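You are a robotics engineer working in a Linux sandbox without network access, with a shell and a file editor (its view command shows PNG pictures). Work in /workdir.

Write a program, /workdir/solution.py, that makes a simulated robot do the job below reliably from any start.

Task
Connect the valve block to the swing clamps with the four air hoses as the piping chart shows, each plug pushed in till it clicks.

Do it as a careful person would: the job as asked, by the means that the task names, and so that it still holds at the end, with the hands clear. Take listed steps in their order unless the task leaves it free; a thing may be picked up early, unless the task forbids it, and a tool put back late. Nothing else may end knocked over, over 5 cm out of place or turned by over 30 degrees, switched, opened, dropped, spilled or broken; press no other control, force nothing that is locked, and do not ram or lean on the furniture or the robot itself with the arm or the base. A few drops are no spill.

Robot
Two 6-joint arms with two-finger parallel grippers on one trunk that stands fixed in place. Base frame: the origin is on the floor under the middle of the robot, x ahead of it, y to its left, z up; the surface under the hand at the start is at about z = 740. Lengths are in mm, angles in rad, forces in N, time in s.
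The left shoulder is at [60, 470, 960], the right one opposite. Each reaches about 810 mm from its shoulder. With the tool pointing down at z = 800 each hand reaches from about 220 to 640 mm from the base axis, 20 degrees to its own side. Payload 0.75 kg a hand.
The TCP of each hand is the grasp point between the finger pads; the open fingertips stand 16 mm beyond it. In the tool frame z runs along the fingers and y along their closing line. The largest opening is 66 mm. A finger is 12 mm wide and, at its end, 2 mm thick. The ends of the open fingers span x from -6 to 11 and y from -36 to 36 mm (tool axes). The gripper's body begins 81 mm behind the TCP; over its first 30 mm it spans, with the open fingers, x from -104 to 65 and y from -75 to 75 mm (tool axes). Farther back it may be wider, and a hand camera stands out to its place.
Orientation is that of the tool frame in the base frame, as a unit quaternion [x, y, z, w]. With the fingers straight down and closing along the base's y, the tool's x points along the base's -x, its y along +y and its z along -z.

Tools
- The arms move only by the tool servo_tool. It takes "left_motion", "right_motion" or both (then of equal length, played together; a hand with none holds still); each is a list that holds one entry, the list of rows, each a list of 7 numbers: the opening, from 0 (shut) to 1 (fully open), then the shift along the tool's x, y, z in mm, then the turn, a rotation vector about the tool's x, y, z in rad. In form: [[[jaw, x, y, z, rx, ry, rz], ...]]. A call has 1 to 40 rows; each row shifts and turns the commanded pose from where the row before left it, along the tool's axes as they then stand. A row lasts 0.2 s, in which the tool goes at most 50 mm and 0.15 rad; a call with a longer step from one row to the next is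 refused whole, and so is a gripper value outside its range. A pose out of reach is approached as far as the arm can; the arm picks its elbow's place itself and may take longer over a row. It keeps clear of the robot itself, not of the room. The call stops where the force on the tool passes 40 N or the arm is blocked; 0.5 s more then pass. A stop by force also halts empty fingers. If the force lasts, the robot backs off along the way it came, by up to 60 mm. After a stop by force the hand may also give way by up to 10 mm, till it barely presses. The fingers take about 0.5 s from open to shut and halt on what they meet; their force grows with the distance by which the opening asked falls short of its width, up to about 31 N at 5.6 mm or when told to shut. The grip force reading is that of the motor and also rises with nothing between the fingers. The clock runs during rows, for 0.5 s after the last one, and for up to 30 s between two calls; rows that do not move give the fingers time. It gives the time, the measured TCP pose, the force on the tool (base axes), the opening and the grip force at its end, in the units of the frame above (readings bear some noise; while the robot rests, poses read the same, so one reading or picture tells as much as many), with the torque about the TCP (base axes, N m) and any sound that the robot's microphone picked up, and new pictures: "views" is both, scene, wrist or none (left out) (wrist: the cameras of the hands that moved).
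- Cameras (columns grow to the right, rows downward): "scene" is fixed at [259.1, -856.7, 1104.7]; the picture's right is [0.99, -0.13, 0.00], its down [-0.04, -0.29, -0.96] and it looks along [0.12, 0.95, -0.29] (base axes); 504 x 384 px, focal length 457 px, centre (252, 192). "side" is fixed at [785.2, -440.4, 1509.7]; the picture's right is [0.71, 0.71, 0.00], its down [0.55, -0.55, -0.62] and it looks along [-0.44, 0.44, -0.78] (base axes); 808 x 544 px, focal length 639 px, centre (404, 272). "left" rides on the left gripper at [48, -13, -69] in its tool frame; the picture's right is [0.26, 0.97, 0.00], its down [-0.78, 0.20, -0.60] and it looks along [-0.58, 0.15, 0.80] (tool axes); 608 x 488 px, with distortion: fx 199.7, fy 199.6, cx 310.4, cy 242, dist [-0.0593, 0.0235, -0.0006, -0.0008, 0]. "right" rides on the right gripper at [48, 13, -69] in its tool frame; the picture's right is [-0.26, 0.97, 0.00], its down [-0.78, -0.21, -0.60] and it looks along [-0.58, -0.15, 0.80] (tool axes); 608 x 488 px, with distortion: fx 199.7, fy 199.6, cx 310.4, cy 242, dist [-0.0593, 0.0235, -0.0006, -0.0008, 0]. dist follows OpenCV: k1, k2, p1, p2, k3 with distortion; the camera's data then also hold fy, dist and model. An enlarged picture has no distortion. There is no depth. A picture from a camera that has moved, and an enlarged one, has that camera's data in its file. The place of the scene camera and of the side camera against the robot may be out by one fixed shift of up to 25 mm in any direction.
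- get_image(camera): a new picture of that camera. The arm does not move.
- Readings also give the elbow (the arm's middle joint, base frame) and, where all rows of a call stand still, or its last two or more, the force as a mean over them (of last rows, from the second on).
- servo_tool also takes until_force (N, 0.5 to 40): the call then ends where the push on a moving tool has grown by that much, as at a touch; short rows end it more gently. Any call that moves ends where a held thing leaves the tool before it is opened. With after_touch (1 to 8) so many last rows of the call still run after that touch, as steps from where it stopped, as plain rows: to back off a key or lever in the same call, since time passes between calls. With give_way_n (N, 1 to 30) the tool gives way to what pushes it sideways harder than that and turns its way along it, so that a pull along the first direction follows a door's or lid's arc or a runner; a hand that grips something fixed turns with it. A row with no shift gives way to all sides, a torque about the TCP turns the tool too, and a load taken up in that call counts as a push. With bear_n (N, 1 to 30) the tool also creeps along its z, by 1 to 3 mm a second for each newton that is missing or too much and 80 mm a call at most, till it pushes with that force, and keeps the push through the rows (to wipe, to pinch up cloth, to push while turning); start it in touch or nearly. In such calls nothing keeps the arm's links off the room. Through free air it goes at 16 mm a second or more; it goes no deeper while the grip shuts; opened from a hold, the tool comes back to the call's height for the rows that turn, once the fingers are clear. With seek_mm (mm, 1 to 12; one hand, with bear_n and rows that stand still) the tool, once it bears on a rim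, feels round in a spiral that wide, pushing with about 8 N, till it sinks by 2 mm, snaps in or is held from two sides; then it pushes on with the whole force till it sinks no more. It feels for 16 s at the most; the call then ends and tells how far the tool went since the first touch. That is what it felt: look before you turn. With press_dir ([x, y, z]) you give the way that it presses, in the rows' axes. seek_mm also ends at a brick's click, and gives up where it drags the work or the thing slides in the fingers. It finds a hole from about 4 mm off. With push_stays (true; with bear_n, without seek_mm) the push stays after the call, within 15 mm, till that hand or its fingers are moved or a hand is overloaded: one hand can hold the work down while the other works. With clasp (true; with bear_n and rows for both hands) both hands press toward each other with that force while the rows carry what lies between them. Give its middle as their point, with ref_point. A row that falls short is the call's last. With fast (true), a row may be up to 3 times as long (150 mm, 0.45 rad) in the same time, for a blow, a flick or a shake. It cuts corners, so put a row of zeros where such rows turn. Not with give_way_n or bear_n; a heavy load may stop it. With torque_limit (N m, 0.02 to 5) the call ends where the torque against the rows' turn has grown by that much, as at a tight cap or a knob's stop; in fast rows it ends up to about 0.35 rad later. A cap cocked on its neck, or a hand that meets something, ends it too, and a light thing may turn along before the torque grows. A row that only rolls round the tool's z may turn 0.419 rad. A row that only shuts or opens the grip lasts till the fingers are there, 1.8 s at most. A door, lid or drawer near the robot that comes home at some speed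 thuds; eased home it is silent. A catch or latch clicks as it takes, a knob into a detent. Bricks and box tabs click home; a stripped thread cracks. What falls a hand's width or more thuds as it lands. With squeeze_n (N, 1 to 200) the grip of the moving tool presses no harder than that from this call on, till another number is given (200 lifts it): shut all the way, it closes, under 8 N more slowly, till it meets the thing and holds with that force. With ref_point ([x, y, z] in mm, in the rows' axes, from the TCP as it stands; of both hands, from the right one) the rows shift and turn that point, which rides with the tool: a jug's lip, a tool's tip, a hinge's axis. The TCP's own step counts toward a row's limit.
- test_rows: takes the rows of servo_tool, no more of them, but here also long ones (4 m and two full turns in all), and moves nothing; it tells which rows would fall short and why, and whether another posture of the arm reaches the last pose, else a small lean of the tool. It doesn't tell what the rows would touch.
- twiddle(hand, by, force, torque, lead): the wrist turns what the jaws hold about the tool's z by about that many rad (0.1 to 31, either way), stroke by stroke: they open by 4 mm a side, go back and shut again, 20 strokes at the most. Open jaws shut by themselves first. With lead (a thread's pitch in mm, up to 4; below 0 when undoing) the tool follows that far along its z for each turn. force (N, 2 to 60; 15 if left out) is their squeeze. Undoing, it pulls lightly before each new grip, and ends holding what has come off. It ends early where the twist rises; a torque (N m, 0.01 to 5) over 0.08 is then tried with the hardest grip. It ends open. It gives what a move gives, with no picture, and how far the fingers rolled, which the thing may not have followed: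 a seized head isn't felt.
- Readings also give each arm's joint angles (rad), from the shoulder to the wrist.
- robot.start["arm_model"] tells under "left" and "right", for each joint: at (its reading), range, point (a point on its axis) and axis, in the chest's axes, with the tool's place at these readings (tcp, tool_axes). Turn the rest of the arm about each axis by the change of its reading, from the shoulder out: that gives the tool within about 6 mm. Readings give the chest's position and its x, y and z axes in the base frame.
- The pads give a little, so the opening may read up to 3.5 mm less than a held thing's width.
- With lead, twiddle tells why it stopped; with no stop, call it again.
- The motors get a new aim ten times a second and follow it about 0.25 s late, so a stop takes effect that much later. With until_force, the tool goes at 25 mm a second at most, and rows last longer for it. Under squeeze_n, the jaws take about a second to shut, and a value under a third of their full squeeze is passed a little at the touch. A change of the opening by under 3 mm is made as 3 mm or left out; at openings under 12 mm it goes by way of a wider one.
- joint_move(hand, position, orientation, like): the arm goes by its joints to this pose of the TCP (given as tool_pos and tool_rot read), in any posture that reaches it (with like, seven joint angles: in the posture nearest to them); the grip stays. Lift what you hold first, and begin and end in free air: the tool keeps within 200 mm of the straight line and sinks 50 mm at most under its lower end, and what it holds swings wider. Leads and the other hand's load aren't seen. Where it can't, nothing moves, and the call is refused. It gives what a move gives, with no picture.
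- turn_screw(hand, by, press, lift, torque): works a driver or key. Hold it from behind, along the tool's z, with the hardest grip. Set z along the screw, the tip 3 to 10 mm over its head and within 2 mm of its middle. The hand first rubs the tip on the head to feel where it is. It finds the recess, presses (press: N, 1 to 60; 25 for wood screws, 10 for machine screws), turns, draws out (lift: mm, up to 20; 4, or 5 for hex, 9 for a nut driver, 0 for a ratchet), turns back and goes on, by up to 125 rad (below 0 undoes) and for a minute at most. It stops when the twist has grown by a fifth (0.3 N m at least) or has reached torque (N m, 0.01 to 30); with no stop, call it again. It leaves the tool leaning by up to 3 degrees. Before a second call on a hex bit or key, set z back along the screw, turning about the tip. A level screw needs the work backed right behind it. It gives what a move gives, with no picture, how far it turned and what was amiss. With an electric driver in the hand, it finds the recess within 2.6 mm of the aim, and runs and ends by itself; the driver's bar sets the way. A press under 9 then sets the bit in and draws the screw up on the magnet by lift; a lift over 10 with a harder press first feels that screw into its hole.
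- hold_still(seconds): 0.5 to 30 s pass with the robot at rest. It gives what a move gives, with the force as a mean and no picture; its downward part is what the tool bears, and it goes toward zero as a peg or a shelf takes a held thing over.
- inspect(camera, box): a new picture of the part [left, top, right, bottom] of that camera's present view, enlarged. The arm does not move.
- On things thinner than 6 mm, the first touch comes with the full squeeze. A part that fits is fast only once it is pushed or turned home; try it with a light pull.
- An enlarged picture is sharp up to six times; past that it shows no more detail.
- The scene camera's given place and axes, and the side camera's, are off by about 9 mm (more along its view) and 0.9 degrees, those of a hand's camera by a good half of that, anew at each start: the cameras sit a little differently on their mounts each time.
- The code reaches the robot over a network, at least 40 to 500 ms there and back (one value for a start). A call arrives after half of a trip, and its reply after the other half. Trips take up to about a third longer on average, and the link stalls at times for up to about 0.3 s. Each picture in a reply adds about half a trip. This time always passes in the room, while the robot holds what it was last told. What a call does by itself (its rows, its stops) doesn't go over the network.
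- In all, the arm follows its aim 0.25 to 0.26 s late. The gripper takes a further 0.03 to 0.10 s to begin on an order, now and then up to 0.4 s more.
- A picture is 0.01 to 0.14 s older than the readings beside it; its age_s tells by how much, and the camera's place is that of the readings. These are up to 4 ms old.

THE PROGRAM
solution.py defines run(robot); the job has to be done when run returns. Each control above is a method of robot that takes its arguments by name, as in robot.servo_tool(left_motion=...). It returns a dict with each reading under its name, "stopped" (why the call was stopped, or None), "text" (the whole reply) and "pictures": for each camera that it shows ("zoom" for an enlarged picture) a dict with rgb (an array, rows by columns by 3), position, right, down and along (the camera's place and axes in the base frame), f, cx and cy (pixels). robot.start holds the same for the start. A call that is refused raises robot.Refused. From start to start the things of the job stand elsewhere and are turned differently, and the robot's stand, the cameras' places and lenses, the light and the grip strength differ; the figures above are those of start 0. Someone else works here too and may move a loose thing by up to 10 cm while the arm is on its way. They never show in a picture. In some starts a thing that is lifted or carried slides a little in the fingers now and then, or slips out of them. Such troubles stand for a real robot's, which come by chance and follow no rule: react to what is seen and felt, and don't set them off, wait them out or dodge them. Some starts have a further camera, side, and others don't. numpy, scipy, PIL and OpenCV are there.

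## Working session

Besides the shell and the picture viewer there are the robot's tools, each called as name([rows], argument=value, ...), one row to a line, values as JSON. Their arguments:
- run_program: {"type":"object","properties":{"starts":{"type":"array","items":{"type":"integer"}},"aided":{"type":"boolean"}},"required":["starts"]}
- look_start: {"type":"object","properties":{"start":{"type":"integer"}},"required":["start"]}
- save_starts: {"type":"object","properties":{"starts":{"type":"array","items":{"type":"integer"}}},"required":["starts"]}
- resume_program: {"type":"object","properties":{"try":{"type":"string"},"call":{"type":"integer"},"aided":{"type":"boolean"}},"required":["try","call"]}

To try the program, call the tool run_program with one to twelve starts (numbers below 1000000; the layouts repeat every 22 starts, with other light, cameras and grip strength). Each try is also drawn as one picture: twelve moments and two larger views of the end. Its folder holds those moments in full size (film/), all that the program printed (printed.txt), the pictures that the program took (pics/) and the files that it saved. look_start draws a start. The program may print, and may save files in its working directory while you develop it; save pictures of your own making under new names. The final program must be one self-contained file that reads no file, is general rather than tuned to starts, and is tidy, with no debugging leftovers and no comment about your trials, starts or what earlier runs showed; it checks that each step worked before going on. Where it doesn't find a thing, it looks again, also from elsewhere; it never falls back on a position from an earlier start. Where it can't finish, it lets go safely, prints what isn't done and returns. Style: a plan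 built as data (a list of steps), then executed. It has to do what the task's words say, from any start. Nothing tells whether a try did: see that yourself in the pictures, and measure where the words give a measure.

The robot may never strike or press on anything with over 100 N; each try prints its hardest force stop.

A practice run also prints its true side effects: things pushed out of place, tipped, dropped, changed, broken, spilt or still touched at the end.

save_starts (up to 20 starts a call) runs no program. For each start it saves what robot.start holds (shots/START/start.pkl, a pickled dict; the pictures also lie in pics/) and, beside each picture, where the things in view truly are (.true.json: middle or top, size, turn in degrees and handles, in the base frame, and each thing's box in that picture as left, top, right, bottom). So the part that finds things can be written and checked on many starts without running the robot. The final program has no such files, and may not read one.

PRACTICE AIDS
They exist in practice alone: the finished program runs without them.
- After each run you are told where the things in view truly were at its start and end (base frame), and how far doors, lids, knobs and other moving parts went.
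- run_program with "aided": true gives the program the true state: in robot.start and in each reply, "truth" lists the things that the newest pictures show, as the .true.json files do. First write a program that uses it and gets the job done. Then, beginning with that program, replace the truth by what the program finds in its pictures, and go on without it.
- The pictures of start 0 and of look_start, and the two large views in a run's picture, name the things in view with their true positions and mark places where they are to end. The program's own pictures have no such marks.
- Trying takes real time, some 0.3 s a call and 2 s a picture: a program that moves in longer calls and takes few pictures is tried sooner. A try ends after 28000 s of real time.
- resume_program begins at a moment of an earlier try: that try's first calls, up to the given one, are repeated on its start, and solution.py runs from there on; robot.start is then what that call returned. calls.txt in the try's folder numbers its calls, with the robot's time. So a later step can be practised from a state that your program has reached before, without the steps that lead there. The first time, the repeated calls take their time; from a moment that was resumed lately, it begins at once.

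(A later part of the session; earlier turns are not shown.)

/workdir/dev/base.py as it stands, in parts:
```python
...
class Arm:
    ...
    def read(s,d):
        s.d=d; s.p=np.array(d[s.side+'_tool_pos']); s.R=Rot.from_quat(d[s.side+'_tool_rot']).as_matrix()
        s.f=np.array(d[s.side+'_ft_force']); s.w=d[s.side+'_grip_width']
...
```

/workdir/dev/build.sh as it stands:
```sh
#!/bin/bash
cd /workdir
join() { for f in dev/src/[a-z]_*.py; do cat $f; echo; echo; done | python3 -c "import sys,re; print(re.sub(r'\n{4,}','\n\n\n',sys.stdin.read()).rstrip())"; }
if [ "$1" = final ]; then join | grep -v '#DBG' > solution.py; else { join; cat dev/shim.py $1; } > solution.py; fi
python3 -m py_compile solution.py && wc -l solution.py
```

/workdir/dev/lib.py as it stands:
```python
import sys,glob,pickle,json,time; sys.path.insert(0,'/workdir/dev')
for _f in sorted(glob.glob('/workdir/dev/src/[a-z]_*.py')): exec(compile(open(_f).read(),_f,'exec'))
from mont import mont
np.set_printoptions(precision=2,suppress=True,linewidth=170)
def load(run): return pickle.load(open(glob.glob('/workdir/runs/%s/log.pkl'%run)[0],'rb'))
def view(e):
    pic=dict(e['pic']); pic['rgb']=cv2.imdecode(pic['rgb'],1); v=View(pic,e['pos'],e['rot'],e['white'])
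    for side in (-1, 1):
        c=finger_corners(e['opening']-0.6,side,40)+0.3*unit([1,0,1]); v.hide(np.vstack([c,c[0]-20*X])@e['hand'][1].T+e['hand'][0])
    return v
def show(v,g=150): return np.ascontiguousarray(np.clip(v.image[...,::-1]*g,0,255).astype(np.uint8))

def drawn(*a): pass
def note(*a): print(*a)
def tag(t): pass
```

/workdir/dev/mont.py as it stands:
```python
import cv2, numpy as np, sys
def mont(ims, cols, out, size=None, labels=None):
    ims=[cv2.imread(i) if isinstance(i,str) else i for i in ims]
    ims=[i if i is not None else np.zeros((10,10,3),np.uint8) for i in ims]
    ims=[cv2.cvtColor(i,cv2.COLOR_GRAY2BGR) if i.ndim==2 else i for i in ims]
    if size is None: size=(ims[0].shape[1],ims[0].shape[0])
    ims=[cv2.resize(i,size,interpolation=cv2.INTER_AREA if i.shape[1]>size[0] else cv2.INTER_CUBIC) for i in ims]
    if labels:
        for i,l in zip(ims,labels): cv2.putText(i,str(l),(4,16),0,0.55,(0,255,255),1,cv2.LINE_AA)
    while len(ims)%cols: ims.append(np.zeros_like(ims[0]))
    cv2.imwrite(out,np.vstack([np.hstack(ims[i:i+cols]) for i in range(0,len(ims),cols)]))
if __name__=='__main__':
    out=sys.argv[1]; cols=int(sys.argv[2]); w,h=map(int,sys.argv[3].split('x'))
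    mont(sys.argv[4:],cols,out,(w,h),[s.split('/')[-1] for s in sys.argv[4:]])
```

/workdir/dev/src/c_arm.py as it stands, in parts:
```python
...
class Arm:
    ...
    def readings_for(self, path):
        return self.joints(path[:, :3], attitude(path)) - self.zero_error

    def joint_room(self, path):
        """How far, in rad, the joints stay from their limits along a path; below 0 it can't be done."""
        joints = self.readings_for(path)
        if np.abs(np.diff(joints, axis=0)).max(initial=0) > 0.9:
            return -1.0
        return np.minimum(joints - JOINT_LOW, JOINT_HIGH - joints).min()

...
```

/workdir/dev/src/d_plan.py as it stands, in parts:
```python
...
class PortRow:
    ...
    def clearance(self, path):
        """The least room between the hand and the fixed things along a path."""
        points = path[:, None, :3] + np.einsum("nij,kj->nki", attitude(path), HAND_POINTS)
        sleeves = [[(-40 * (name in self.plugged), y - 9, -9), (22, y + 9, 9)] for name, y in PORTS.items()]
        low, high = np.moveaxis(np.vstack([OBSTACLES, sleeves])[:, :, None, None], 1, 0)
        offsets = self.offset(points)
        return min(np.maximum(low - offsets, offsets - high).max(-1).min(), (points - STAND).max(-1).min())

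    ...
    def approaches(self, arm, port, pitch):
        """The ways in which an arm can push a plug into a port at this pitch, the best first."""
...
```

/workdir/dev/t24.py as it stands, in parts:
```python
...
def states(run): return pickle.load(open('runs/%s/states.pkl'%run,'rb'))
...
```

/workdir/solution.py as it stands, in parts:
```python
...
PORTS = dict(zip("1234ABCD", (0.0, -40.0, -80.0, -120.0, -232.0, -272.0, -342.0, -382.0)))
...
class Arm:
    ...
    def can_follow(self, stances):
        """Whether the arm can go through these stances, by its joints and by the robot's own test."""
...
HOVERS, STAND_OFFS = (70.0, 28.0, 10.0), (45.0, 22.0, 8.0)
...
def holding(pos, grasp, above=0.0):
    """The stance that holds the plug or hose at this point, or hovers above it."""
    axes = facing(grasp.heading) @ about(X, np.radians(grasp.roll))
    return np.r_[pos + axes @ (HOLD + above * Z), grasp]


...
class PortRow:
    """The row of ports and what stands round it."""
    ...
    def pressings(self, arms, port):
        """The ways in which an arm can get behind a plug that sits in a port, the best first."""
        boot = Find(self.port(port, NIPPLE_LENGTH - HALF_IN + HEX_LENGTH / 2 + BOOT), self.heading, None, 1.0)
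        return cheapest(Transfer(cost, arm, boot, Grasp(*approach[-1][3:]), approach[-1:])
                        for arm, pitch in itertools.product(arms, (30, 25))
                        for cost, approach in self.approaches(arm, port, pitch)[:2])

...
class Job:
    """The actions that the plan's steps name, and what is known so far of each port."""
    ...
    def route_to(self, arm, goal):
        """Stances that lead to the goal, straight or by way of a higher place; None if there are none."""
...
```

```bash
cd /workdir; cp -r dev/src dev/src_055; cp solution.py dev/sol_055.py; cat dev/shim.py; cat dev/seg.sh; cat dev/show.py; head -5 runs/055_start212/calls.txt; grep -n -i -E "stop|test_rows" runs/055_start212/calls.txt | tail -90 | cut -c1-220
```

```text
# ======== development shim
import pickle, time, traceback
np.set_printoptions(precision=1, suppress=True, linewidth=220, legacy='1.25')
REPLIES=open('replies.txt','w'); LOG=[]; TAG=['']; DBG=open('dbg.txt','w'); CLOCK=[0,0]
def tag(t): TAG[0]=t
def note(*a): snapshot(); print('[%d c%d p%d]'%(CLOCK[0],CLOCK[1],len(LOG)-1),*a,file=DBG,flush=True)
def drawn(view,outline,fit):
    e=outline((view.pos-fit.pos)@fit.rot); LOG[view.n].setdefault('marks',[]).append(view.project(e[:,:3]@fit.rot.T+fit.pos))
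_look=Arm.look
def _look2(self,points):
    v=_look(self,points)
    pic=dict(self.robot.last['pictures']['zoom']); pic['rgb']=cv2.imencode('.jpg',pic['rgb'],[1,97,cv2.IMWRITE_JPEG_SAMPLING_FACTOR,cv2.IMWRITE_JPEG_SAMPLING_FACTOR_444])[1]
    v.n=len(LOG)
    LOG.append(dict(tag=TAG[0],side=self.side,pic=pic,pos=v.pos,rot=v.rot,white=self.white,reading=self.reading,zero=self.zero_error.copy(),mount=self.mount,opening=self.opening,hand=(self.pos,self.rot),call=CLOCK[1]))
    return v
Arm.look=_look2
class Spy:
    def __init__(s,r): s.r=r; s.start=r.start; s.Refused=r.Refused
    def __getattr__(s,n):
        def f(**k):
            s.last=d=getattr(s.r,n)(**k); CLOCK[0]=d.get('t',CLOCK[0]) or CLOCK[0]; CLOCK[1]+=1
            print('c%d'%CLOCK[1],n,d.get('text','').replace('\n',' | '),file=REPLIES,flush=True)
            if d.get('stopped') or d.get('heard'): note('   !!',d.get('stopped'),d.get('heard'))
            if n=='test_rows' and 'every row is in reach' not in d: note('   test:',d['text'][:230].replace('\n',' '))
            return d
        return f
JOB=[]; STATES={}; RESUME=None
import copy
def snapshot():
    if JOB:
        j=JOB[0]
        STATES[CLOCK[1]]=copy.deepcopy(dict(arms=[{k:v for k,v in vars(a).items() if k not in('robot','lens')} for a in j.arms],row=j.row and vars(j.row),parked=[a in j.parked for a in j.arms],
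            rest={k:v for k,v in vars(j).items() if k not in("arms","row","parked") and not callable(v)}))
_init=Job.__init__
def _init2(self,robot):
    JOB.append(self)
    if not RESUME: return _init(self,robot)
    st=pickle.load(open('/workdir/runs/%s/states.pkl'%RESUME[0],'rb')); robot.start=st['start']; _init(self,robot); s=st[RESUME[1]]; CLOCK[1]=RESUME[1]
    for a,d in zip(self.arms,s['arms']): vars(a).update(d)
    self.row=PortRow(np.zeros(3)); vars(self.row).update(s['row']); self.parked={a for a,p in zip(self.arms,s['parked']) if p}; vars(self).update(s['rest'])
    self.measure_cameras=self.find_ports=self.study_chart=lambda:None
Job.__init__=_init2
EXPERIMENT=None; T0=time.time()
_run=run
def run(robot):
    spy=Spy(robot)
    try: EXPERIMENT(Job(spy)) if EXPERIMENT else _run(spy)
    except Exception: note(traceback.format_exc()); raise
    finally:
        note('cpu',time.process_time(),'wall',time.time()-T0)
        pickle.dump(LOG,open('log.pkl','wb')); STATES['start']=dict(spy.start); pickle.dump(STATES,open('states.pkl','wb'))
#!/bin/bash
awk -v a=$2 -v b=$3 '{split($2,c,"c"); n=c[2]+0; if (n>=a && n<=b) print}' /workdir/runs/$1/dbg.txt | sed 's/np\.[a-z0-9]*//g; s/  */ /g' | cut -c1-${4:-200}
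# show.py run idx... : montage of logged pictures with marks
exec(open('/workdir/dev/lib.py').read())
args=sys.argv[1:]; cols=3; size=(430,345); marks=True
if args[0].startswith('-c'): cols=int(args.pop(0)[2:]); size=(1290//cols,1035//cols)
if args[0]=='-n': args.pop(0); marks=False
ims=[];labs=[]
for a in args:
    if '_' in a: L=load(a); name=a.split('start')[-1]; continue
    r=[int(x) for x in a.split('-')]
    for i in range(r[0],r[-1]+1):
        e=L[i]; im=show(view(e),170)
        for m in e.get('marks',[]) if marks else []:
            for p in m: cv2.circle(im,tuple(np.clip(p*8,-1e5,1e5).astype(int).tolist()),8,(255,0,255),-1,cv2.LINE_AA,3)
        ims.append(im); labs.append('%s:%d %s %s'%(name,i,e['tag'],e['side'][0]))
mont(ims,cols,'/workdir/v/a.png',size,labs)
1 3.8 s servo_tool
2 7.7 s servo_tool
3 7.8 s test_rows
4 9.4 s servo_tool
5 9.6 s test_rows
3:3 7.8 s test_rows
5:5 9.6 s test_rows
8:8 13.1 s test_rows
11:11 14.9 s test_rows
13:13 17.7 s test_rows
16:16 20.6 s test_rows
19:19 22.4 s test_rows
22:22 24.7 s test_rows
25:25 27.4 s test_rows
28:28 29.2 s test_rows
31:31 31.5 s test_rows
34:34 34.2 s test_rows
36:36 36.8 s test_rows
39:39 40.7 s test_rows
42:42 43.2 s test_rows
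45:45 45.7 s test_rows
48:48 48.1 s test_rows
50:50 51.5 s test_rows
53:53 54.8 s test_rows
56:56 56.4 s test_rows
59:59 58.7 s test_rows
62:62 62.0 s test_rows
64:64 64.4 s test_rows
67:67 69.7 s test_rows
68:68 69.8 s test_rows
85:85 100.8 s test_rows
88:88 107.9 s test_rows
90:90 110.7 s test_rows
91:91 110.8 s test_rows
126:126 164.0 s test_rows
128:128 167.2 s test_rows
131:131 171.0 s test_rows
132:132 171.2 s test_rows
150:150 203.5 s test_rows
153:153 210.7 s test_rows
155:155 213.5 s test_rows
156:156 213.6 s test_rows
191:191 266.0 s test_rows
193:193 268.8 s test_rows
196:196 273.2 s test_rows
197:197 273.4 s test_rows
215:215 305.5 s test_rows
218:218 314.6 s test_rows
219:219 314.8 s test_rows
236:236 337.7 s test_rows
239:239 339.9 s test_rows
241:241 342.7 s test_rows
242:242 342.8 s test_rows
280:280 399.3 s test_rows
282:282 402.3 s test_rows
285:285 405.5 s test_rows
286:286 405.6 s test_rows
323:323 465.4 s test_rows
325:325 469.1 s test_rows
328:328 471.9 s test_rows
329:329 472.0 s test_rows
365:365 520.3 s test_rows
368:368 523.1 s test_rows
369:369 523.2 s test_rows
404:404 568.0 s test_rows
405:405 568.1 s test_rows
429:429 600.2 s test_rows
432:432 604.4 s test_rows
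433:433 604.6 s test_rows
450:450 626.1 s test_rows
453:453 628.4 s test_rows
454:454 628.6 s test_rows
489:489 673.9 s test_rows
492:492 676.2 s test_rows
493:493 676.4 s test_rows
533:533 726.4 s test_rows
536:536 728.8 s test_rows
539:539 731.6 s test_rows
543:543 735.6 s test_rows
545:545 738.0 s test_rows
547:547 739.2 s test_rows
562:562 758.6 s test_rows
565:565 762.4 s test_rows
568:568 765.3 s test_rows
577:577 775.7 s test_rows
580:580 778.5 s test_rows
583:583 781.3 s test_rows
586:586 784.2 s test_rows
589:589 787.0 s test_rows
592:592 789.7 s test_rows
595:595 792.5 s test_rows
```

View /workdir/runs/055_start212/film.png

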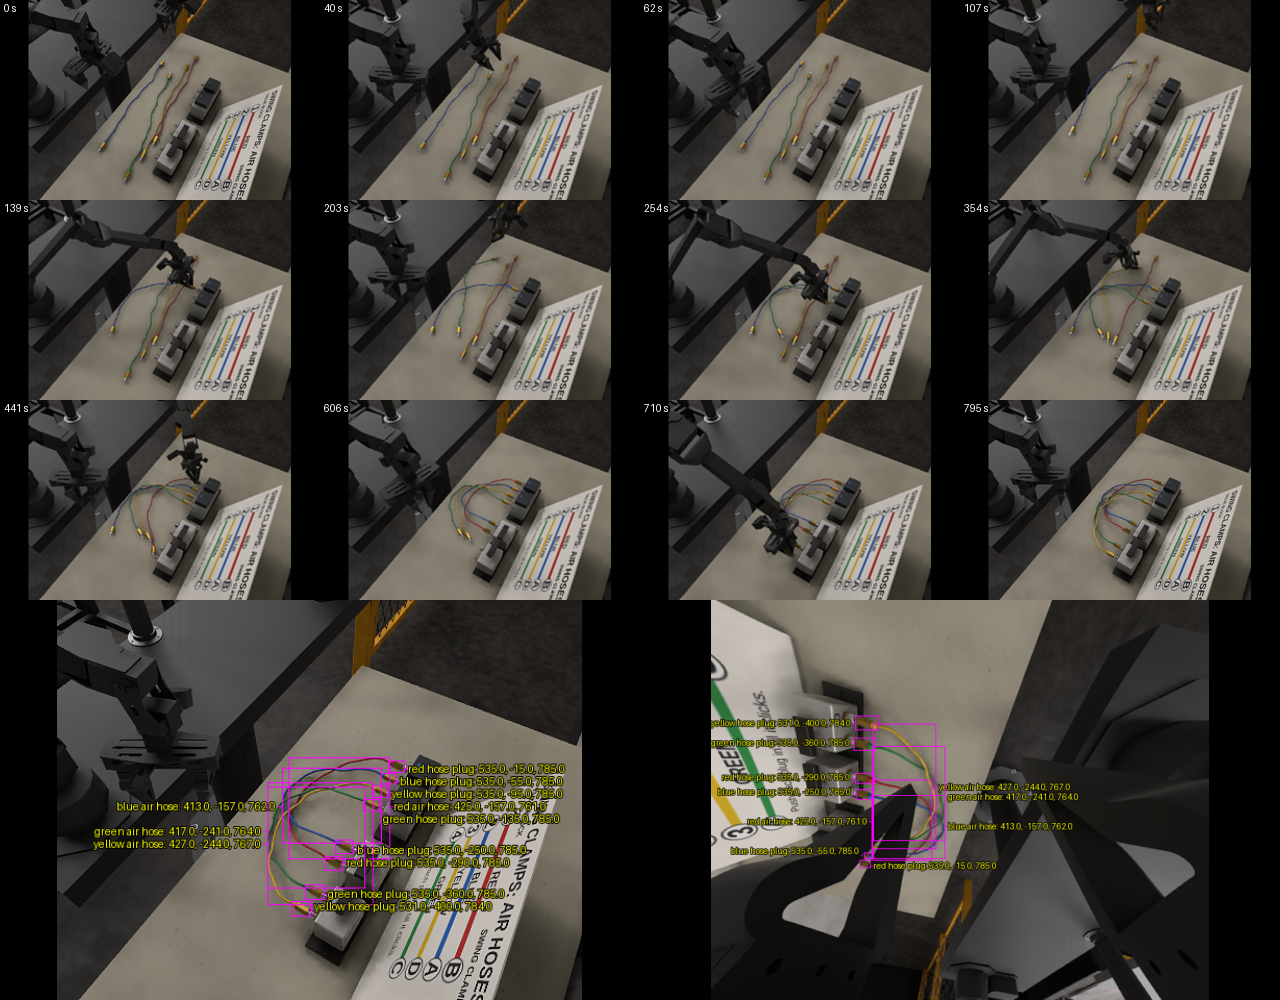

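```bash
cd /workdir; cat dev/lib.py; sed -n 528,596p runs/055_start212/calls.txt | tr '\n' ';'; ls dev; ls runs | tail -50 | tr '\n' ' '
```

```text
import sys,glob,pickle,json,time; sys.path.insert(0,'/workdir/dev')
for _f in sorted(glob.glob('/workdir/dev/src/[a-z]_*.py')): exec(compile(open(_f).read(),_f,'exec'))
from mont import mont
np.set_printoptions(precision=2,suppress=True,linewidth=170)
def load(run): return pickle.load(open(glob.glob('/workdir/runs/%s/log.pkl'%run)[0],'rb'))
def view(e):
    pic=dict(e['pic']); pic['rgb']=cv2.imdecode(pic['rgb'],1); v=View(pic,e['pos'],e['rot'],e['white'])
    for side in (-1, 1):
        c=finger_corners(e['opening']-0.6,side,40)+0.3*unit([1,0,1]); v.hide(np.vstack([c,c[0]-20*X])@e['hand'][1].T+e['hand'][0])
    return v
def show(v,g=150): return np.ascontiguousarray(np.clip(v.image[...,::-1]*g,0,255).astype(np.uint8))

def drawn(*a): pass
def note(*a): print(*a)
def tag(t): pass
528 721.2 s servo_tool;529 722.3 s servo_tool;530 723.8 s servo_tool;531 724.8 s servo_tool;532 726.2 s servo_tool;533 726.4 s test_rows;534 727.9 s servo_tool;535 728.1 s inspect;536 728.8 s test_rows;537 730.7 s servo_tool;538 730.9 s inspect;539 731.6 s test_rows;540 733.3 s servo_tool;541 733.4 s inspect;542 735.5 s servo_tool;543 735.6 s test_rows;544 737.9 s servo_tool;545 738.0 s test_rows;546 739.0 s servo_tool;547 739.2 s test_rows;548 742.1 s servo_tool;549 742.2 s inspect;550 744.6 s servo_tool;551 745.7 s servo_tool;552 747.2 s servo_tool;553 748.2 s servo_tool;554 749.7 s servo_tool;555 750.8 s servo_tool;556 752.3 s servo_tool;557 753.3 s servo_tool;558 754.8 s servo_tool;559 755.8 s servo_tool;560 757.3 s servo_tool;561 758.4 s servo_tool;562 758.6 s test_rows;563 761.3 s servo_tool;564 761.5 s inspect;565 762.4 s test_rows;566 764.3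 s servo_tool;567 764.5 s inspect;568 765.3 s test_rows;569 766.9 s servo_tool;570 767.1 s inspect;571 769.5 s servo_tool;572 770.5 s servo_tool;573 772.0 s servo_tool;574 773.0 s servo_tool;575 774.5 s servo_tool;576 775.6 s servo_tool;577 775.7 s test_rows;578 777.6 s servo_tool;579 777.7 s inspect;580 778.5 s test_rows;581 780.4 s servo_tool;582 780.6 s inspect;583 781.3 s test_rows;584 783.0 s servo_tool;585 783.2 s inspect;586 784.2 s test_rows;587 785.8 s servo_tool;588 786.1 s inspect;589 787.0 s test_rows;590 788.8 s servo_tool;591 789.0 s inspect;592 789.7 s test_rows;593 791.4 s servo_tool;594 791.5 s inspect;595 792.5 s test_rows;596 794.8 s servo_tool;base.py
build.sh
cam.py
cases.pkl
common.py
data.py
e1.py
e10.py
e11.py
e12.py
e13.py
e2.py
e3.py
e4.py
e5.py
e6.py
e7.py
e8.py
e9.py
ed.py
exp.json
exp.sh
fine.py
grasps.py
hand.py
kin.py
kin2.py
last.sh
layouts.py
lib.py
m1.py
m10.py
m11.py
m12.py
m2.py
m3.py
m4.py
m5.py
m6.py
m7.py
m8.py
m9.py
mont.py
mounts.pkl
obs.pkl
offs.pkl
plot.py
push.py
seg.sh
shim.py
show.py
sol_055.py
sol_pre_tidy.py
src
src_039
src_048
src_053
src_055
src_pre_tidy
sum.py
t1.py
t10.py
t11.py
t12.py
t13.py
t14.py
t15.py
t16.py
t17.py
t18.py
t19.py
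t2.py
t20.py
t21.py
t22.py
t23.py
t24.py
t25.py
t26.py
t3.py
t4.py
t5.py
t6.py
t7.py
t8.py
t9.py
vis.py
x1.py
x2.py
x3.py
x37.py
x46.py
048_start46 048_start49 048_start64 049_start46 050_start37 051_start37 052_start100 052_start101 052_start102 052_start103 052_start104 052_start105 052_start106 052_start107 052_start108 052_start109 052_start110 053_start111 053_start112 053_start113 053_start114 053_start115 053_start116 053_start117 053_start118 053_start119 053_start120 053_start121 054_start200 054_start201 054_start202 054_start203 054_start204 054_start205 054_start206 054_start207 054_start208 054_start209 054_start210 055_start211 055_start212 055_start213 055_start214 055_start215 055_start216 055_start217 055_start218 055_start219 055_start220 055_start221 
```

```bash
cd /workdir; dev/build.sh
```

```text
1536 solution.py
```

run_program(starts=[212,216])

```text
start 212: the program ran to its end; ended at 905 s after 679 calls; force stops 1, the hardest at 40 N; side effects: none; picture: runs/056_start212/film.png
truly, at the start (base frame, mm): red air hose middle [471.0, -86.0, 743.0]; red hose plug middle [441.0, 158.0, 747.0], turned 61.0 degrees; red hose plug middle [501.0, -330.0, 747.0], turned 41.0 degrees; blue air hose middle [326.0, -210.0, 743.0]; blue hose plug middle [314.0, 34.0, 747.0], turned 27.0 degrees; blue hose plug middle [342.0, -456.0, 747.0], turned 52.0 degrees; yellow air hose middle [459.0, -163.0, 743.0]; yellow hose plug middle [427.0, 80.0, 747.0], turned 56.0 degrees; yellow hose plug middle [495.0, -406.0, 747.0], turned 142.0 degrees; green air hose middle [437.0, -258.0, 743.0]; green hose plug middle [387.0, -17.0, 747.0], turned 164.0 degrees; green hose plug middle [488.0, -498.0, 747.0], turned 166.0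 degrees
truly, at the end (base frame, mm): red air hose middle [425.0, -159.0, 761.0]; red hose plug middle [535.0, -15.0, 785.0], turned -88.0 degrees; red hose plug middle [535.0, -290.0, 784.0], turned 101.0 degrees; blue air hose middle [413.0, -158.0, 762.0]; blue hose plug middle [535.0, -55.0, 785.0], turned 53.0 degrees; blue hose plug middle [535.0, -250.0, 785.0], turned 90.0 degrees; yellow air hose middle [430.0, -245.0, 768.0]; yellow hose plug middle [535.0, -95.0, 785.0], turned 21.0 degrees; yellow hose plug middle [535.0, -400.0, 785.0], turned 87.0 degrees; green air hose middle [417.0, -241.0, 763.0]; green hose plug middle [535.0, -135.0, 785.0], turned 81.0 degrees; green hose plug middle [535.0, -360.0, 785.0], turned 97.0 degrees
connect a clamp port: the fingers did not close on the plug alone
connect a clamp port: the fingers did not close on the hose alone
connect a clamp port: the fingers did not close on the hose alone
connect a clamp port: the fingers did not close on the hose alone
All four hoses are connected.

start 216: the program ran to its end; ended at 816 s after 646 calls; force stops 0; side effects: none; picture: runs/056_start216/film.png
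truly, at the start (base frame, mm): red air hose middle [447.0, -80.0, 746.0]; red hose plug middle [524.0, 153.0, 747.0], turned 165.0 degrees; red hose plug middle [392.0, -318.0, 747.0], turned -7.0 degrees; blue air hose middle [306.0, -112.0, 743.0]; blue hose plug middle [353.0, 128.0, 747.0], turned 13.0 degrees; blue hose plug middle [263.0, -354.0, 747.0], turned 38.0 degrees; yellow air hose middle [425.0, -101.0, 743.0]; yellow hose plug middle [431.0, 144.0, 747.0], turned 30.0 degrees; yellow hose plug middle [439.0, -345.0, 747.0], turned 152.0 degrees; green air hose middle [341.0, -277.0, 743.0]; green hose plug middle [338.0, -31.0, 747.0], turned 153.0 degrees; green hose plug middle [346.0, -522.0, 747.0], turned 155.0 degrees
truly, at the end (base frame, mm): red air hose middle [383.0, -140.0, 763.0]; red hose plug middle [485.0, -15.0, 785.0], turned 90.0 degrees; red hose plug middle [485.0, -290.0, 785.0], turned 89.0 degrees; blue air hose middle [380.0, -183.0, 773.0]; blue hose plug middle [485.0, -250.0, 785.0], turned 93.0 degrees; blue hose plug middle [485.0, -55.0, 785.0], turned -89.0 degrees; yellow air hose middle [385.0, -236.0, 765.0]; yellow hose plug middle [485.0, -95.0, 785.0], turned -90.0 degrees; yellow hose plug middle [485.0, -400.0, 785.0], turned -91.0 degrees; green air hose middle [367.0, -245.0, 764.0]; green hose plug middle [485.0, -135.0, 785.0], turned -89.0 degrees; green hose plug middle [485.0, -360.0, 785.0], turned -84.0 degrees
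connect a valve port: the left arm was stopped on its way
connect a valve port: the left arm was stopped on its way
All four hoses are connected.
```

```bash
cd /workdir; cp dev/sol_055.py solution.py; cat > dev/t27.py <<'EOF'
exec(open('/workdir/dev/lib.py').read())
class Fake:
    class Refused(Exception): pass
    def __init__(s,start): s.start=start
    def test_rows(s,**k): return {"every row is in reach":1}
def restore(run,call=None):
    st=pickle.load(open('/workdir/runs/%s/states.pkl'%run,'rb')); job=Job(Fake(st['start']))
    s=st[call or max(k for k in st if k!='start')]
    for a,d in zip(job.arms,s['arms']): vars(a).update(d)
    job.row=PortRow(np.zeros(3)); vars(job.row).update(s['row']); job.parked={a for a,p in zip(job.arms,s['parked']) if p}; vars(job).update(s['rest'])
    return job
if __name__=='__main__' and len(sys.argv)>1:
  for run in sorted(sum([glob.glob('/workdir/runs/%s*'%a) for a in sys.argv[1:]],[])):
    run=run.split('/')[-1]; job=restore(run); out=[]
    for port in PORTS:
        job.row.plugged=set(PORTS)-{port}
        ps=job.row.pressings(job.arms,port); ok=[]
        for t in ps:
            arm=t.arm; way=job.route_to(arm,holding(t.hold.pos,t.grasp,HOVERS[0]))
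            ok.append(bool(way and arm.can_follow([*way,holding(t.hold.pos,t.grasp),*t.route])))
        out.append('%s:%d/%d(%.0f)'%(port,sum(ok),len(ps),ps[0].cost if ps else -1))
    print(run,job.row.origin.round(),' '.join(out))
EOF
python3 dev/t27.py 056 052 053
```

```text
052_start100 [490. 190. 784.] 1:4/4(0) 2:4/4(0) 3:4/4(0) 4:8/8(0) A:8/8(0) B:6/6(0) C:4/4(0) D:4/4(0)
052_start101 [445. 129. 784.] 1:4/4(0) 2:7/7(0) 3:8/8(0) 4:8/8(1) A:8/8(0) B:4/4(0) C:4/4(0) D:4/4(0)
052_start102 [537. -20. 785.] 1:8/8(2) 2:5/5(0) 3:4/4(0) 4:4/4(0) A:4/4(0) B:4/4(1) C:4/4(1) D:0/4(1)
052_start103 [446. 128. 787.] 1:4/4(0) 2:7/7(0) 3:8/8(0) 4:8/8(1) A:8/8(0) B:4/4(0) C:4/4(0) D:4/4(0)
052_start104 [499. -16. 785.] 1:8/8(1) 2:7/7(0) 3:4/4(0) 4:4/4(0) A:4/4(0) B:4/4(1) C:4/4(0) D:3/4(3)
052_start105 [494.  82. 785.] 1:6/6(0) 2:8/8(0) 3:8/8(1) 4:8/8(0) A:4/4(0) B:4/4(0) C:4/4(0) D:4/4(1)
052_start106 [493. -19. 785.] 1:8/8(1) 2:7/7(0) 3:4/4(0) 4:4/4(0) A:4/4(0) B:4/4(1) C:4/4(1) D:4/4(4)
052_start107 [493.  79. 785.] 1:6/6(0) 2:8/8(0) 3:8/8(1) 4:8/8(0) A:4/4(0) B:4/4(0) C:4/4(0) D:4/4(1)
052_start108 [439. 135. 785.] 1:4/4(0) 2:6/6(0) 3:8/8(0) 4:8/8(1) A:8/8(0) B:4/4(0) C:4/4(0) D:4/4(1)
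052_start109 [493.  34. 785.] 1:8/8(0) 2:8/8(1) 3:8/8(0) 4:6/6(0) A:4/4(0) B:4/4(0) C:4/4(0) D:4/4(2)
052_start110 [490.  84. 785.] 1:6/6(0) 2:8/8(0) 3:8/8(1) 4:8/8(0) A:4/4(0) B:4/4(0) C:4/4(0) D:4/4(1)
053_start111 [444. 133. 785.] 1:4/4(0) 2:6/6(0) 3:8/8(0) 4:8/8(1) A:8/8(0) B:4/4(0) C:4/4(0) D:4/4(0)
053_start112 [494.  35. 785.] 1:8/8(0) 2:8/8(1) 3:8/8(0) 4:6/6(0) A:4/4(0) B:4/4(0) C:4/4(0) D:4/4(2)
053_start113 [496.  27. 785.] 1:8/8(0) 2:8/8(1) 3:8/8(0) 4:5/5(0) A:4/4(0) B:4/4(0) C:4/4(0) D:4/4(2)
053_start114 [493.  82. 785.] 1:6/6(0) 2:8/8(0) 3:8/8(1) 4:8/8(0) A:4/4(0) B:4/4(0) C:4/4(0) D:4/4(1)
053_start115 [547.  83. 785.] 1:4/4(0) 2:6/6(0) 3:8/8(3) 4:6/6(0) A:4/4(0) B:4/4(0) C:4/4(0) D:3/4(1)
053_start116 [491.  84. 785.] 1:6/6(0) 2:8/8(0) 3:8/8(1) 4:8/8(0) A:4/4(0) B:4/4(0) C:4/4(0) D:4/4(1)
053_start117 [492. 132. 784.] 1:4/4(0) 2:5/5(0) 3:8/8(0) 4:8/8(1) A:7/7(0) B:4/4(0) C:4/4(0) D:4/4(1)
053_start118 [443. 131. 784.] 1:4/4(0) 2:6/6(0) 3:8/8(0) 4:8/8(1) A:8/8(0) B:4/4(0) C:4/4(0) D:4/4(0)
053_start119 [438.  82. 784.] 1:8/8(0) 2:8/8(0) 3:8/8(1) 4:8/8(0) A:8/8(0) B:4/4(0) C:4/4(0) D:4/4(3)
053_start120 [436.  39. 785.] 1:8/8(0) 2:8/8(1) 3:8/8(0) 4:8/8(0) A:4/4(0) B:4/4(0) C:4/4(1) D:4/4(6)
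053_start121 [447.  79. 785.] 1:8/8(0) 2:8/8(0) 3:8/8(1) 4:8/8(0) A:6/6(0) B:4/4(0) C:4/4(0) D:4/4(2)
056_start212 [537. -20. 785.] 1:8/8(2) 2:5/5(0) 3:4/4(0) 4:4/4(0) A:4/4(0) B:4/4(1) C:4/4(1) D:0/4(2)
056_start216 [490. -17. 785.] 1:8/8(1) 2:8/8(0) 3:5/5(0) 4:4/4(0) A:4/4(0) B:4/4(1) C:4/4(1) D:4/4(4)
```

```bash
cd /workdir; cat > dev/t28.py <<'EOF'
import sys; sys.argv=sys.argv[:1]
exec(open('/workdir/dev/t27.py').read())
for run in ['056_start212','052_start104','053_start115','053_start120']:
  job=restore(run); port='D'; job.row.plugged=set(PORTS)-{port}
  print(run)
  for t in job.row.pressings(job.arms,port):
    arm=t.arm; print(arm.side,t.cost.round(1),np.round(t.grasp))
    for above in (70,50,28,12,0):
        s=holding(t.hold.pos,t.grasp,above); print('   ',above,arm.readings_for(s[None])[0],round(arm.joint_room(s[None]),2),round(job.row.clearance(s[None]),1), job.route_to(arm,s) is not None)
EOF
python3 dev/t28.py
```

```text
056_start212
right 1.5 [-1. 25. 30.]
    70 [-0.18 -1.08  1.89  1.08  0.59  2.22] 0.39 40.0 False
    50 [-0.15 -1.04  1.91  1.16  0.54  2.15] 0.34 31.0 False
    28 [-0.12 -0.99  1.92  1.26  0.5   2.06] 0.3 30.4 False
    12 [-0.09 -0.95  1.92  1.34  0.48  1.99] 0.28 22.4 False
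    0 [-0.08 -0.92  1.93  1.41  0.46  1.93] 0.26 16.4 False
right 2.5 [-1. 30. 30.]
    70 [-0.17 -1.1   1.97  1.28  0.51  2.03] 0.31 39.8 False
    50 [-0.14 -1.05  1.98  1.39  0.48  1.93] 0.28 31.2 False
    28 [-0.11 -1.    1.99  1.52  0.46  1.81] 0.26 30.2 False
    12 [-0.08 -0.96  1.99  1.63  0.44  1.72] 0.24 22.2 False
    0 [-0.07 -0.93  1.99  1.7   0.44  1.65] 0.24 16.2 False
right 2.6 [-1. 25. 40.]
    70 [-0.28 -0.99  1.87  1.23  0.75  2.06] 0.43 40.0 False
    50 [-0.24 -0.96  1.89  1.3   0.72  2.  ] 0.41 31.0 False
    28 [-0.21 -0.91  1.9   1.39  0.68  1.93] 0.4 31.0 False
    12 [-0.18 -0.88  1.91  1.45  0.66  1.88] 0.39 24.5 False
    0 [-0.15 -0.86  1.91  1.5   0.65  1.84] 0.39 16.8 False
right 3.3 [-1. 30. 40.]
    70 [-0.28 -1.01  1.95  1.4   0.7   1.91] 0.35 39.8 False
    50 [-0.24 -0.97  1.96  1.49  0.67  1.83] 0.34 31.2 False
    28 [-0.2  -0.93  1.97  1.59  0.65  1.75] 0.33 31.2 False
    12 [-0.17 -0.89  1.97  1.66  0.64  1.69] 0.33 24.3 False
    0 [-0.14 -0.86  1.98  1.72  0.63  1.64] 0.32 16.5 False
052_start104
right 2.9 [ -0.  25. -10.]
    70 [ 0.36 -1.2   1.95 -0.63  0.57 -2.4 ] 0.35 49.0 True
    50 [ 0.35 -1.15  1.97 -0.7   0.51 -2.33] 0.31 31.5 True
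    28 [ 0.34 -1.1   1.98 -0.8   0.45 -2.23] 0.25 14.0 True
    12 [ 0.33 -1.05  1.99 -0.89  0.41 -2.14] 0.21 10.9 True
    0 [ 0.32 -1.02  2.   -0.96  0.39 -2.07] 0.19 7.4 True
right 4.2 [-0. 25. 20.]
    70 [-0.06 -1.22  2.04  0.83  0.48  2.37] 0.26 46.1 False
    50 [-0.04 -1.17  2.05  0.94  0.43  2.27] 0.23 31.3 False
    28 [-0.01 -1.11  2.06  1.1   0.38  2.12] 0.18 25.1 False
    12 [ 0.01 -1.06  2.07  1.24  0.35  1.99] 0.15 18.7 False
    0 [ 0.02 -1.03  2.07  1.35  0.33  1.88] 0.13 14.6 False
right 4.4 [ -0.  30. -10.]
    70 [ 0.37 -1.22  2.01 -0.84  0.48 -2.19] 0.28 49.2 True
    50 [ 0.36 -1.17  2.03 -0.96  0.43 -2.07] 0.23 31.1 True
    28 [ 0.35 -1.11  2.05 -1.11  0.39 -1.91] 0.19 14.1 True
    12 [ 0.34 -1.06  2.06 -1.25  0.36 -1.77] 0.16 10.9 True
    0 [ 0.34 -1.02  2.06 -1.37  0.35 -1.66] 0.15 7.4 True
right 4.8 [ -0.  30. -20.]
    70 [ 0.49 -1.14  1.95 -0.99  0.68 -2.05] 0.35 45.8 True
    50 [ 0.47 -1.1   1.98 -1.07  0.63 -1.96] 0.32 27.0 True
    28 [ 0.45 -1.05  2.   -1.18  0.59 -1.86] 0.3 10.7 True
    12 [ 0.44 -1.01  2.01 -1.26  0.56 -1.77] 0.29 7.2 True
    0 [ 0.43 -0.98  2.02 -1.33  0.54 -1.7 ] 0.28 5.3 True
053_start115
right 1.1 [-0. 25.  0.]
    70 [ 0.43 -1.04  1.68 -0.33  0.58 -2.39] 0.38 49.0 True
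    50 [ 0.43 -1.    1.69 -0.36  0.53 -2.35] 0.33 34.4 True
    28 [ 0.43 -0.95  1.7  -0.41  0.47 -2.3 ] 0.27 18.0 True
    12 [ 0.43 -0.91  1.71 -0.45  0.43 -2.25] 0.23 13.6 True
    0 [ 0.43 -0.88  1.71 -0.49  0.4  -2.22] 0.2 10.2 True
right 1.5 [ -0.  30. -10.]
    70 [ 0.55 -0.99  1.66 -0.69  0.67 -2.07] 0.47 49.2 True
    50 [ 0.54 -0.96  1.68 -0.74  0.62 -2.01] 0.42 31.1 True
    28 [ 0.53 -0.91  1.7  -0.8   0.57 -1.94] 0.37 14.1 True
    12 [ 0.53 -0.88  1.71 -0.86  0.54 -1.88] 0.34 10.9 True
    0 [ 0.52 -0.85  1.71 -0.91  0.52 -1.83] 0.32 7.4 True
right 1.8 [ -0.  25. -10.]
    70 [ 0.53 -0.97  1.58 -0.53  0.75 -2.22] 0.55 49.0 True
    50 [ 0.52 -0.94  1.61 -0.57  0.7  -2.18] 0.5 31.5 True
    28 [ 0.51 -0.9   1.63 -0.61  0.65 -2.13] 0.45 14.0 True
    12 [ 0.51 -0.87  1.64 -0.65  0.61 -2.09] 0.41 10.9 True
    0 [ 0.5  -0.84  1.65 -0.68  0.58 -2.06] 0.38 7.4 True
right 2.6 [-0. 30. 40.]
    70 [ 0.01 -1.01  1.94  1.63  0.59  1.99] 0.36 39.8 False
    50 [ 0.05 -0.96  1.94  1.74  0.57  1.9 ] 0.36 31.2 False
    28 [ 0.09 -0.91  1.94  1.85  0.56  1.81] 0.36 31.2 False
    12 [ 0.12 -0.87  1.93  1.94  0.55  1.74] 0.35 24.3 False
    0 [ 0.14 -0.84  1.92  2.    0.55  1.69] 0.35 16.5 False
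053_start120
right 5.8 [ -0.  25. -10.]
    70 [ 0.55 -1.26  2.04 -0.71  0.67 -2.1 ] 0.26 49.0 True
    50 [ 0.54 -1.21  2.06 -0.78  0.61 -2.03] 0.24 31.5 True
    28 [ 0.53 -1.15  2.09 -0.88  0.55 -1.92] 0.21 14.0 True
    12 [ 0.52 -1.1   2.1  -0.97  0.51 -1.83] 0.2 10.9 True
    0 [ 0.51 -1.07  2.11 -1.04  0.48 -1.75] 0.19 7.4 True
right 5.8 [ -0.  25. -20.]
    70 [ 0.66 -1.16  1.95 -0.8   0.86 -2.01] 0.35 46.1 True
    50 [ 0.64 -1.12  1.98 -0.85  0.8  -1.95] 0.32 27.3 True
    28 [ 0.62 -1.07  2.01 -0.92  0.75 -1.88] 0.29 10.6 True
    12 [ 0.61 -1.03  2.02 -0.98  0.71 -1.81] 0.28 8.0 True
    0 [ 0.6  -1.    2.04 -1.03  0.68 -1.76] 0.26 5.3 True
right 6.4 [ -0.  30. -20.]
    70 [ 0.69 -1.17  2.01 -0.94  0.82 -1.86] 0.29 45.8 True
    50 [ 0.67 -1.13  2.04 -1.01  0.77 -1.78] 0.26 27.0 True
    28 [ 0.65 -1.08  2.07 -1.1   0.72 -1.69] 0.23 10.7 True
    12 [ 0.64 -1.04  2.08 -1.17  0.69 -1.61] 0.22 7.2 True
    0 [ 0.63 -1.    2.09 -1.24  0.66 -1.54] 0.21 5.3 True
right 8.0 [ -0.  30. -10.]
    70 [ 0.58 -1.27  2.1  -0.9   0.62 -1.9 ] 0.2 49.2 True
    50 [ 0.57 -1.22  2.12 -1.    0.57 -1.79] 0.18 31.1 True
    28 [ 0.56 -1.16  2.14 -1.14  0.52 -1.64] 0.16 14.1 True
    12 [ 0.55 -1.11  2.16 -1.26  0.49 -1.52] 0.14 10.9 True
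    0 [ 0.54 -1.07  2.16 -1.35  0.48 -1.42] 0.14 7.4 True
```

```bash
cd /workdir; cat > dev/t29.py <<'EOF'
import sys; sys.argv=sys.argv[:1]
exec(open('/workdir/dev/t27.py').read())
for run in sorted(glob.glob('/workdir/runs/05[236]_*')):
  run=run.split('/')[-1]; job=restore(run)
  for port in PORTS:
    job.row.plugged=set(PORTS)-{port}
    for arm in job.arms:
      for pitch in (20,25,30,35,40):
        ap=job.row.approaches(arm,port,pitch)
        spins=[arm.sign*arm.readings_for(a[1][-1][None])[0,5] for a in ap]
        if any(s<0 for s in spins[:2]):
            print(run,job.row.origin[:2].round(),port,arm.side,pitch,' '.join('%s%d:%.1f'%('*' if s<0 else '',a[1][-1][5],a[0]) for a,s in zip(ap,spins)))
EOF
python3 dev/t29.py
```

```text
052_start102 [537. -20.] B right 35 -10:1.1 *40:3.9 *30:4.9 0:5.2 -20:5.5 -30:10.1
052_start102 [537. -20.] D right 20 -10:0.9 *30:1.4 *20:2.1 *40:2.6 0:4.8 -20:5.8
052_start102 [537. -20.] D right 25 *30:1.5 *40:2.6 -10:4.3 -20:4.6 *20:4.7
052_start102 [537. -20.] D right 30 *30:2.3 *40:3.1 -20:3.5 -10:5.4 *20:6.0
052_start102 [537. -20.] D right 35 *30:3.9 *40:4.4 -10:5.7 -20:5.7 *20:6.0 -30:10.1
052_start102 [537. -20.] D right 40 -10:3.7 *20:5.4 *30:6.0 *40:6.3 -20:6.5 -30:10.8
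052_start104 [499. -16.] D right 20 -10:0.6 *20:2.0 *30:2.7 *40:3.4 0:4.1 -20:5.8 *10:6.1
052_start104 [499. -16.] D right 25 -10:2.9 *20:4.2 -20:4.8 *30:4.9 *40:5.3
052_start106 [493. -19.] D right 20 -10:1.4 *20:4.0 *30:4.5 *40:5.0 -20:5.8
053_start113 [496.  27.] D right 20 -10:0.5 *30:3.6 0:4.1 *40:4.7 -20:5.8 *20:6.0
053_start115 [547.  83.] D right 30 -10:1.5 *40:2.6 0:2.7 *30:3.0 -20:3.5
053_start115 [547.  83.] D right 35 -10:1.1 *30:2.9 0:3.1 *40:3.2 -20:5.5 -30:10.1
056_start212 [537. -20.] B right 35 -10:1.1 *40:4.1 *30:5.0 0:5.1 -20:5.5 -30:10.1
056_start212 [537. -20.] D right 20 -10:0.9 *30:1.4 *20:2.4 *40:2.6 0:5.0 -20:5.8
056_start212 [537. -20.] D right 25 *30:1.5 *40:2.6 -10:4.2 -20:4.6 *20:5.1
056_start212 [537. -20.] D right 30 *30:2.5 *40:3.3 -20:3.5 -10:5.3 *20:6.4
056_start212 [537. -20.] D right 35 *30:4.3 *40:4.8 -10:5.5 -20:5.7 *20:6.3 -30:10.1
056_start212 [537. -20.] D right 40 -10:3.5 *20:5.9 *30:6.5 -20:6.6 *40:6.9 -30:10.9
056_start216 [490. -17.] D right 20 -10:1.3 *20:3.6 *30:4.2 *40:4.7 -20:5.8
```

```bash
cd /workdir; python3 dev/sum.py 056; grep -n -E "transfer|drag|!!|Setback|begin" runs/056_start212/dbg.txt | sed 's/np\.[a-z0-9]*//g; s/  */ /g' | cut -c1-200 | head -90
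```

```text
## 056_start212
   2 blue c66 p17 *l 5.0 h272 p20 r0 w14.4/0.9 r 0.2 h44 p30 r0 w14.4/1.5 in8.3 F20,0,-1,0,0 pull0.0 ok
   4 green c134 p33 *l 5.6 h280 p20 r0 w14.4/0.9 *l 4.2 h52 p20 r0 w14.4/1.7 r 0.0 h32 p30 r0 w14.4/1.6 in7.4 F18,0,-1,0,0 pull0.1 ok
   3 yellow c225 p55 *l 3.8 h276 p20 r0 w14.4/0.7 *l 2.5 h68 p20 r0 w14.4/2.2 r 0.1 h44 p30 r0 w14.4/1.6 in5.8 F20,0,-1,0,0 pull0.1 ok
   1 red c317 p77 l 5.0 h96 p25 r0 w14.4/2.6 in7.8 F20,0,-1,0,0 pull0.0 ok
   A blue c364 p87 r 0.9 h-68 p35 r0 !stopped in row 1 (right hand): the force on the tool pass w19.2/2.4 -> c379 p91 port the fingers did not close on the plug alone
   A blue c385 p92 r 1.4 h-64 p35 r0 w14.4/1.6 in5.4 F20,0,-1,0,0 pull0.1 ok
   B red c427 p102 r 1.4 h-48 p35 r0 w14.4/1.5 in6.7 F20,0,0,0,3 pull0.3 ok
   clear D for C c471 p112 *r 3.1 h-24 p20 r0 w14.4/0.8 | C green c503 p121 r 1.4 h-20 p30 r0 w14.4/1. in5.2 F20,0,0,0,3 pull0.2 ok
   D yellow c547 p131 *r 17.1 h-42 p20 r0 w0.0/4.1 -> c561 p134 port the fingers did not close on the hose alone
   D yellow c567 p135 *r 15.9 h-275 p40 r-14 w8.0/7. -> c583 p138 port the fingers did not close on the hose alone
   D yellow c590 p139 *r 10.5 h-287 p40 r0 w8.0/5.4 -> c605 p142 port the fingers did not close on the hose alone
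   plugged {'A': [0.25], 'B': [-0.25], 'C': [-0.25], 'D': [inf]}
   plugged {'A': [0.25, 1.0], 'B': [-0.25, 1.0], 'C': [-0.25, 1.25], 'D': [inf, inf]}
   plugged {'A': [0.25, 1.0, 0.25], 'B': [-0.25, 1.0, -0.25], 'C': [-0.25, 1.25, 0.0], 'D': [inf, inf, inf]}
    -> c618 p145 D
   plugged {'1': [0.0], '2': [0.0], '3': [-0.25], '4': [0.25]}
   D yellow c629 p147 r 12.5 h-88 p20 r20 w14.4/-4. in7.2 F18,0,-1,0,0 pull0.3 ok
   plugged {'A': [0.25], 'B': [-0.25], 'C': [-0.25], 'D': [-0.25]}
   plugged {'1': [0.0], '2': [0.0], '3': [0.0], '4': [0.0]}
## 056_start216
   secure A c58 p15 *r 4.1 h-102 p20 r0 w3.6/5.3 | 4 green c81 p20 *l 5.8 h264 p20 r0 w14.6/1.4 r 0.1 h40 p30 r0 w14.6/0.8 in4.9 F20,0,-1,0,0 pull0.1 ok
   3 yellow c151 p37 l 7.9 h84 p30 r-10 w14.0/4.1 !stopped in row 6 (left hand): the held thing left the too -> c167 p41 port the left arm was stopped on its way
   3 yellow c177 p43 l 7.7 h84 p30 r-10 w14.0/3.9 !stopped in row 5 (left hand): the held thing left the too -> c193 p47 port the left arm was stopped on its way
   3 yellow c203 p49 *l 8.3 h264 p20 r0 w6.8/3.6 l 6.0 h60 p30 r0 w14.2/1.4 in1.5 in7.5 F20,0,-1,0,0 pull0.1 ok
   1 red c277 p66 l 5.6 h72 p25 r-10 w13.9/2.1 in5.3 F20,0,-1,0,0 pull0.1 ok
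   2 blue c337 p81 r 6.1 h-88 p30 r-20 w12.6/6.4 in5.7 F20,0,4,0,0 pull0.1 ok
   B red c390 p94 r 0.2 h-116 p30 r0 w14.2/2.3 in4.9 F20,0,0,0,3 pull0.2 ok
   D yellow c443 p107 r 2.7 h-72 p25 r0 w14.2/1.8 in5.4 F20,0,-1,0,0 pull0.0 ok
   C green c494 p120 r 7.6 h-44 p25 r-10 w13.9/1.8 in5.9 F20,0,-1,0,0 pull0.2 ok
   A blue c553 p135 *r 9.7 h-152 p0 r0 w14.2/0.8 r 4.3 h-132 p20 r0 w12.6/0.6 in5.7 F20,0,-1,0,0 pull0.0 ok
   plugged {'A': [0.75], 'B': [0.5], 'C': [0.25], 'D': [0.5]}
   plugged {'1': [0.25], '2': [-0.5], '3': [-0.75], '4': [0.25]}
24:[93 c82 p22] dragged 14.4
26:[111 c93 p23] transfer right 0.2 Grasp(heading=44, pitch=30, roll=0) Find(pos=array([343. , 67.9, 747. ]), heading=44, colour='blue', score=0.74918836) [523.6 -60. 780.4 -0.6 30. 0. ]
51:[150 c121 p31] !! None snap
69:[198 c151 p38] dragged 14.4
78:[232 c174 p44] dragged 14.4
80:[243 c185 p45] transfer right 0.0 Grasp(heading=32, pitch=30, roll=0) Find(pos=array([385. , 61.8, 747. ]), heading=32, colour='green', score=0.7157284) [ 522.8 -140. 780.4 -0.6 30. 0. ]
103:[281 c212 p53] !! None snap
121:[326 c242 p60] dragged 14.4
130:[359 c265 p66] dragged 14.4
132:[371 c276 p67] transfer right 0.1 Grasp(heading=44, pitch=30, roll=0) Find(pos=array([387. , 67.6, 747. ]), heading=44, colour='yellow', score=0.94981164) [ 523.2 -100. 780.4 -0.6 30. 0. ]
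157:[409 c304 p75] !! None snap
168:[430 c319 p77] transfer left 5.0 Grasp(heading=96, pitch=25, roll=0) Find(pos=array([433. , 152.8, 747. ]), heading=96, colour='red', score=0.9679806) [524. -21.5 780.7 -0.6 25. -20. ]
194:[475 c350 p85] !! None snap
205:[501 c366 p87] transfer right 0.9 Grasp(heading=-68, pitch=35, roll=0) Find(pos=array([ 319. , -376.3, 747. ]), heading=-68, colour='blue', score=0.8272764) [ 521.6 -252.8 780.5 -0.6 35. -10. ]
210:[514 c378 p91] !! stopped in row 1 (right hand): the force on the tool passed its limit at 40 N (the readings are from after the stop); the commanded pose is now the measured one None
215:[523 c387 p92] transfer right 1.4 Grasp(heading=-64, pitch=35, roll=0) Find(pos=array([ 321. , -376.9, 747. ]), heading=-64, colour='blue', score=0.793828) [ 521.6 -252.8 780.5 -0.6 35. -10. ]
240:[560 c415 p100] !! None snap
251:[576 c429 p102] transfer right 1.4 Grasp(heading=-48, pitch=35, roll=0) Find(pos=array([ 501. , -362.9, 747. ]), heading=-48, colour='red', score=0.93292135) [ 521.2 -292.8 780.5 -0.6 35. -10. ]
280:[614 c459 p110] !! None snap
298:[648 c487 p117] dragged 14.4
304:[663 c505 p121] transfer right 1.4 Grasp(heading=-20, pitch=30, roll=0) Find(pos=array([ 417. , -340.1, 747. ]), heading=-20, colour='green', score=0.60898525) [ 520.4 -363.5 780.7 -0.6 30. -20. ]
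333:[700 c535 p129] !! None snap
377:[841 c631 p147] transfer right 12.5 Grasp(heading=-88, pitch=20, roll=20) Find(pos=array([ 513. , -457.8, 747. ]), heading=-88, colour='yellow', score=0.9906703) [ 520. -402.8 780.5 -0.6 20. -10. 
400:[877 c658 p155] !! None snap
```

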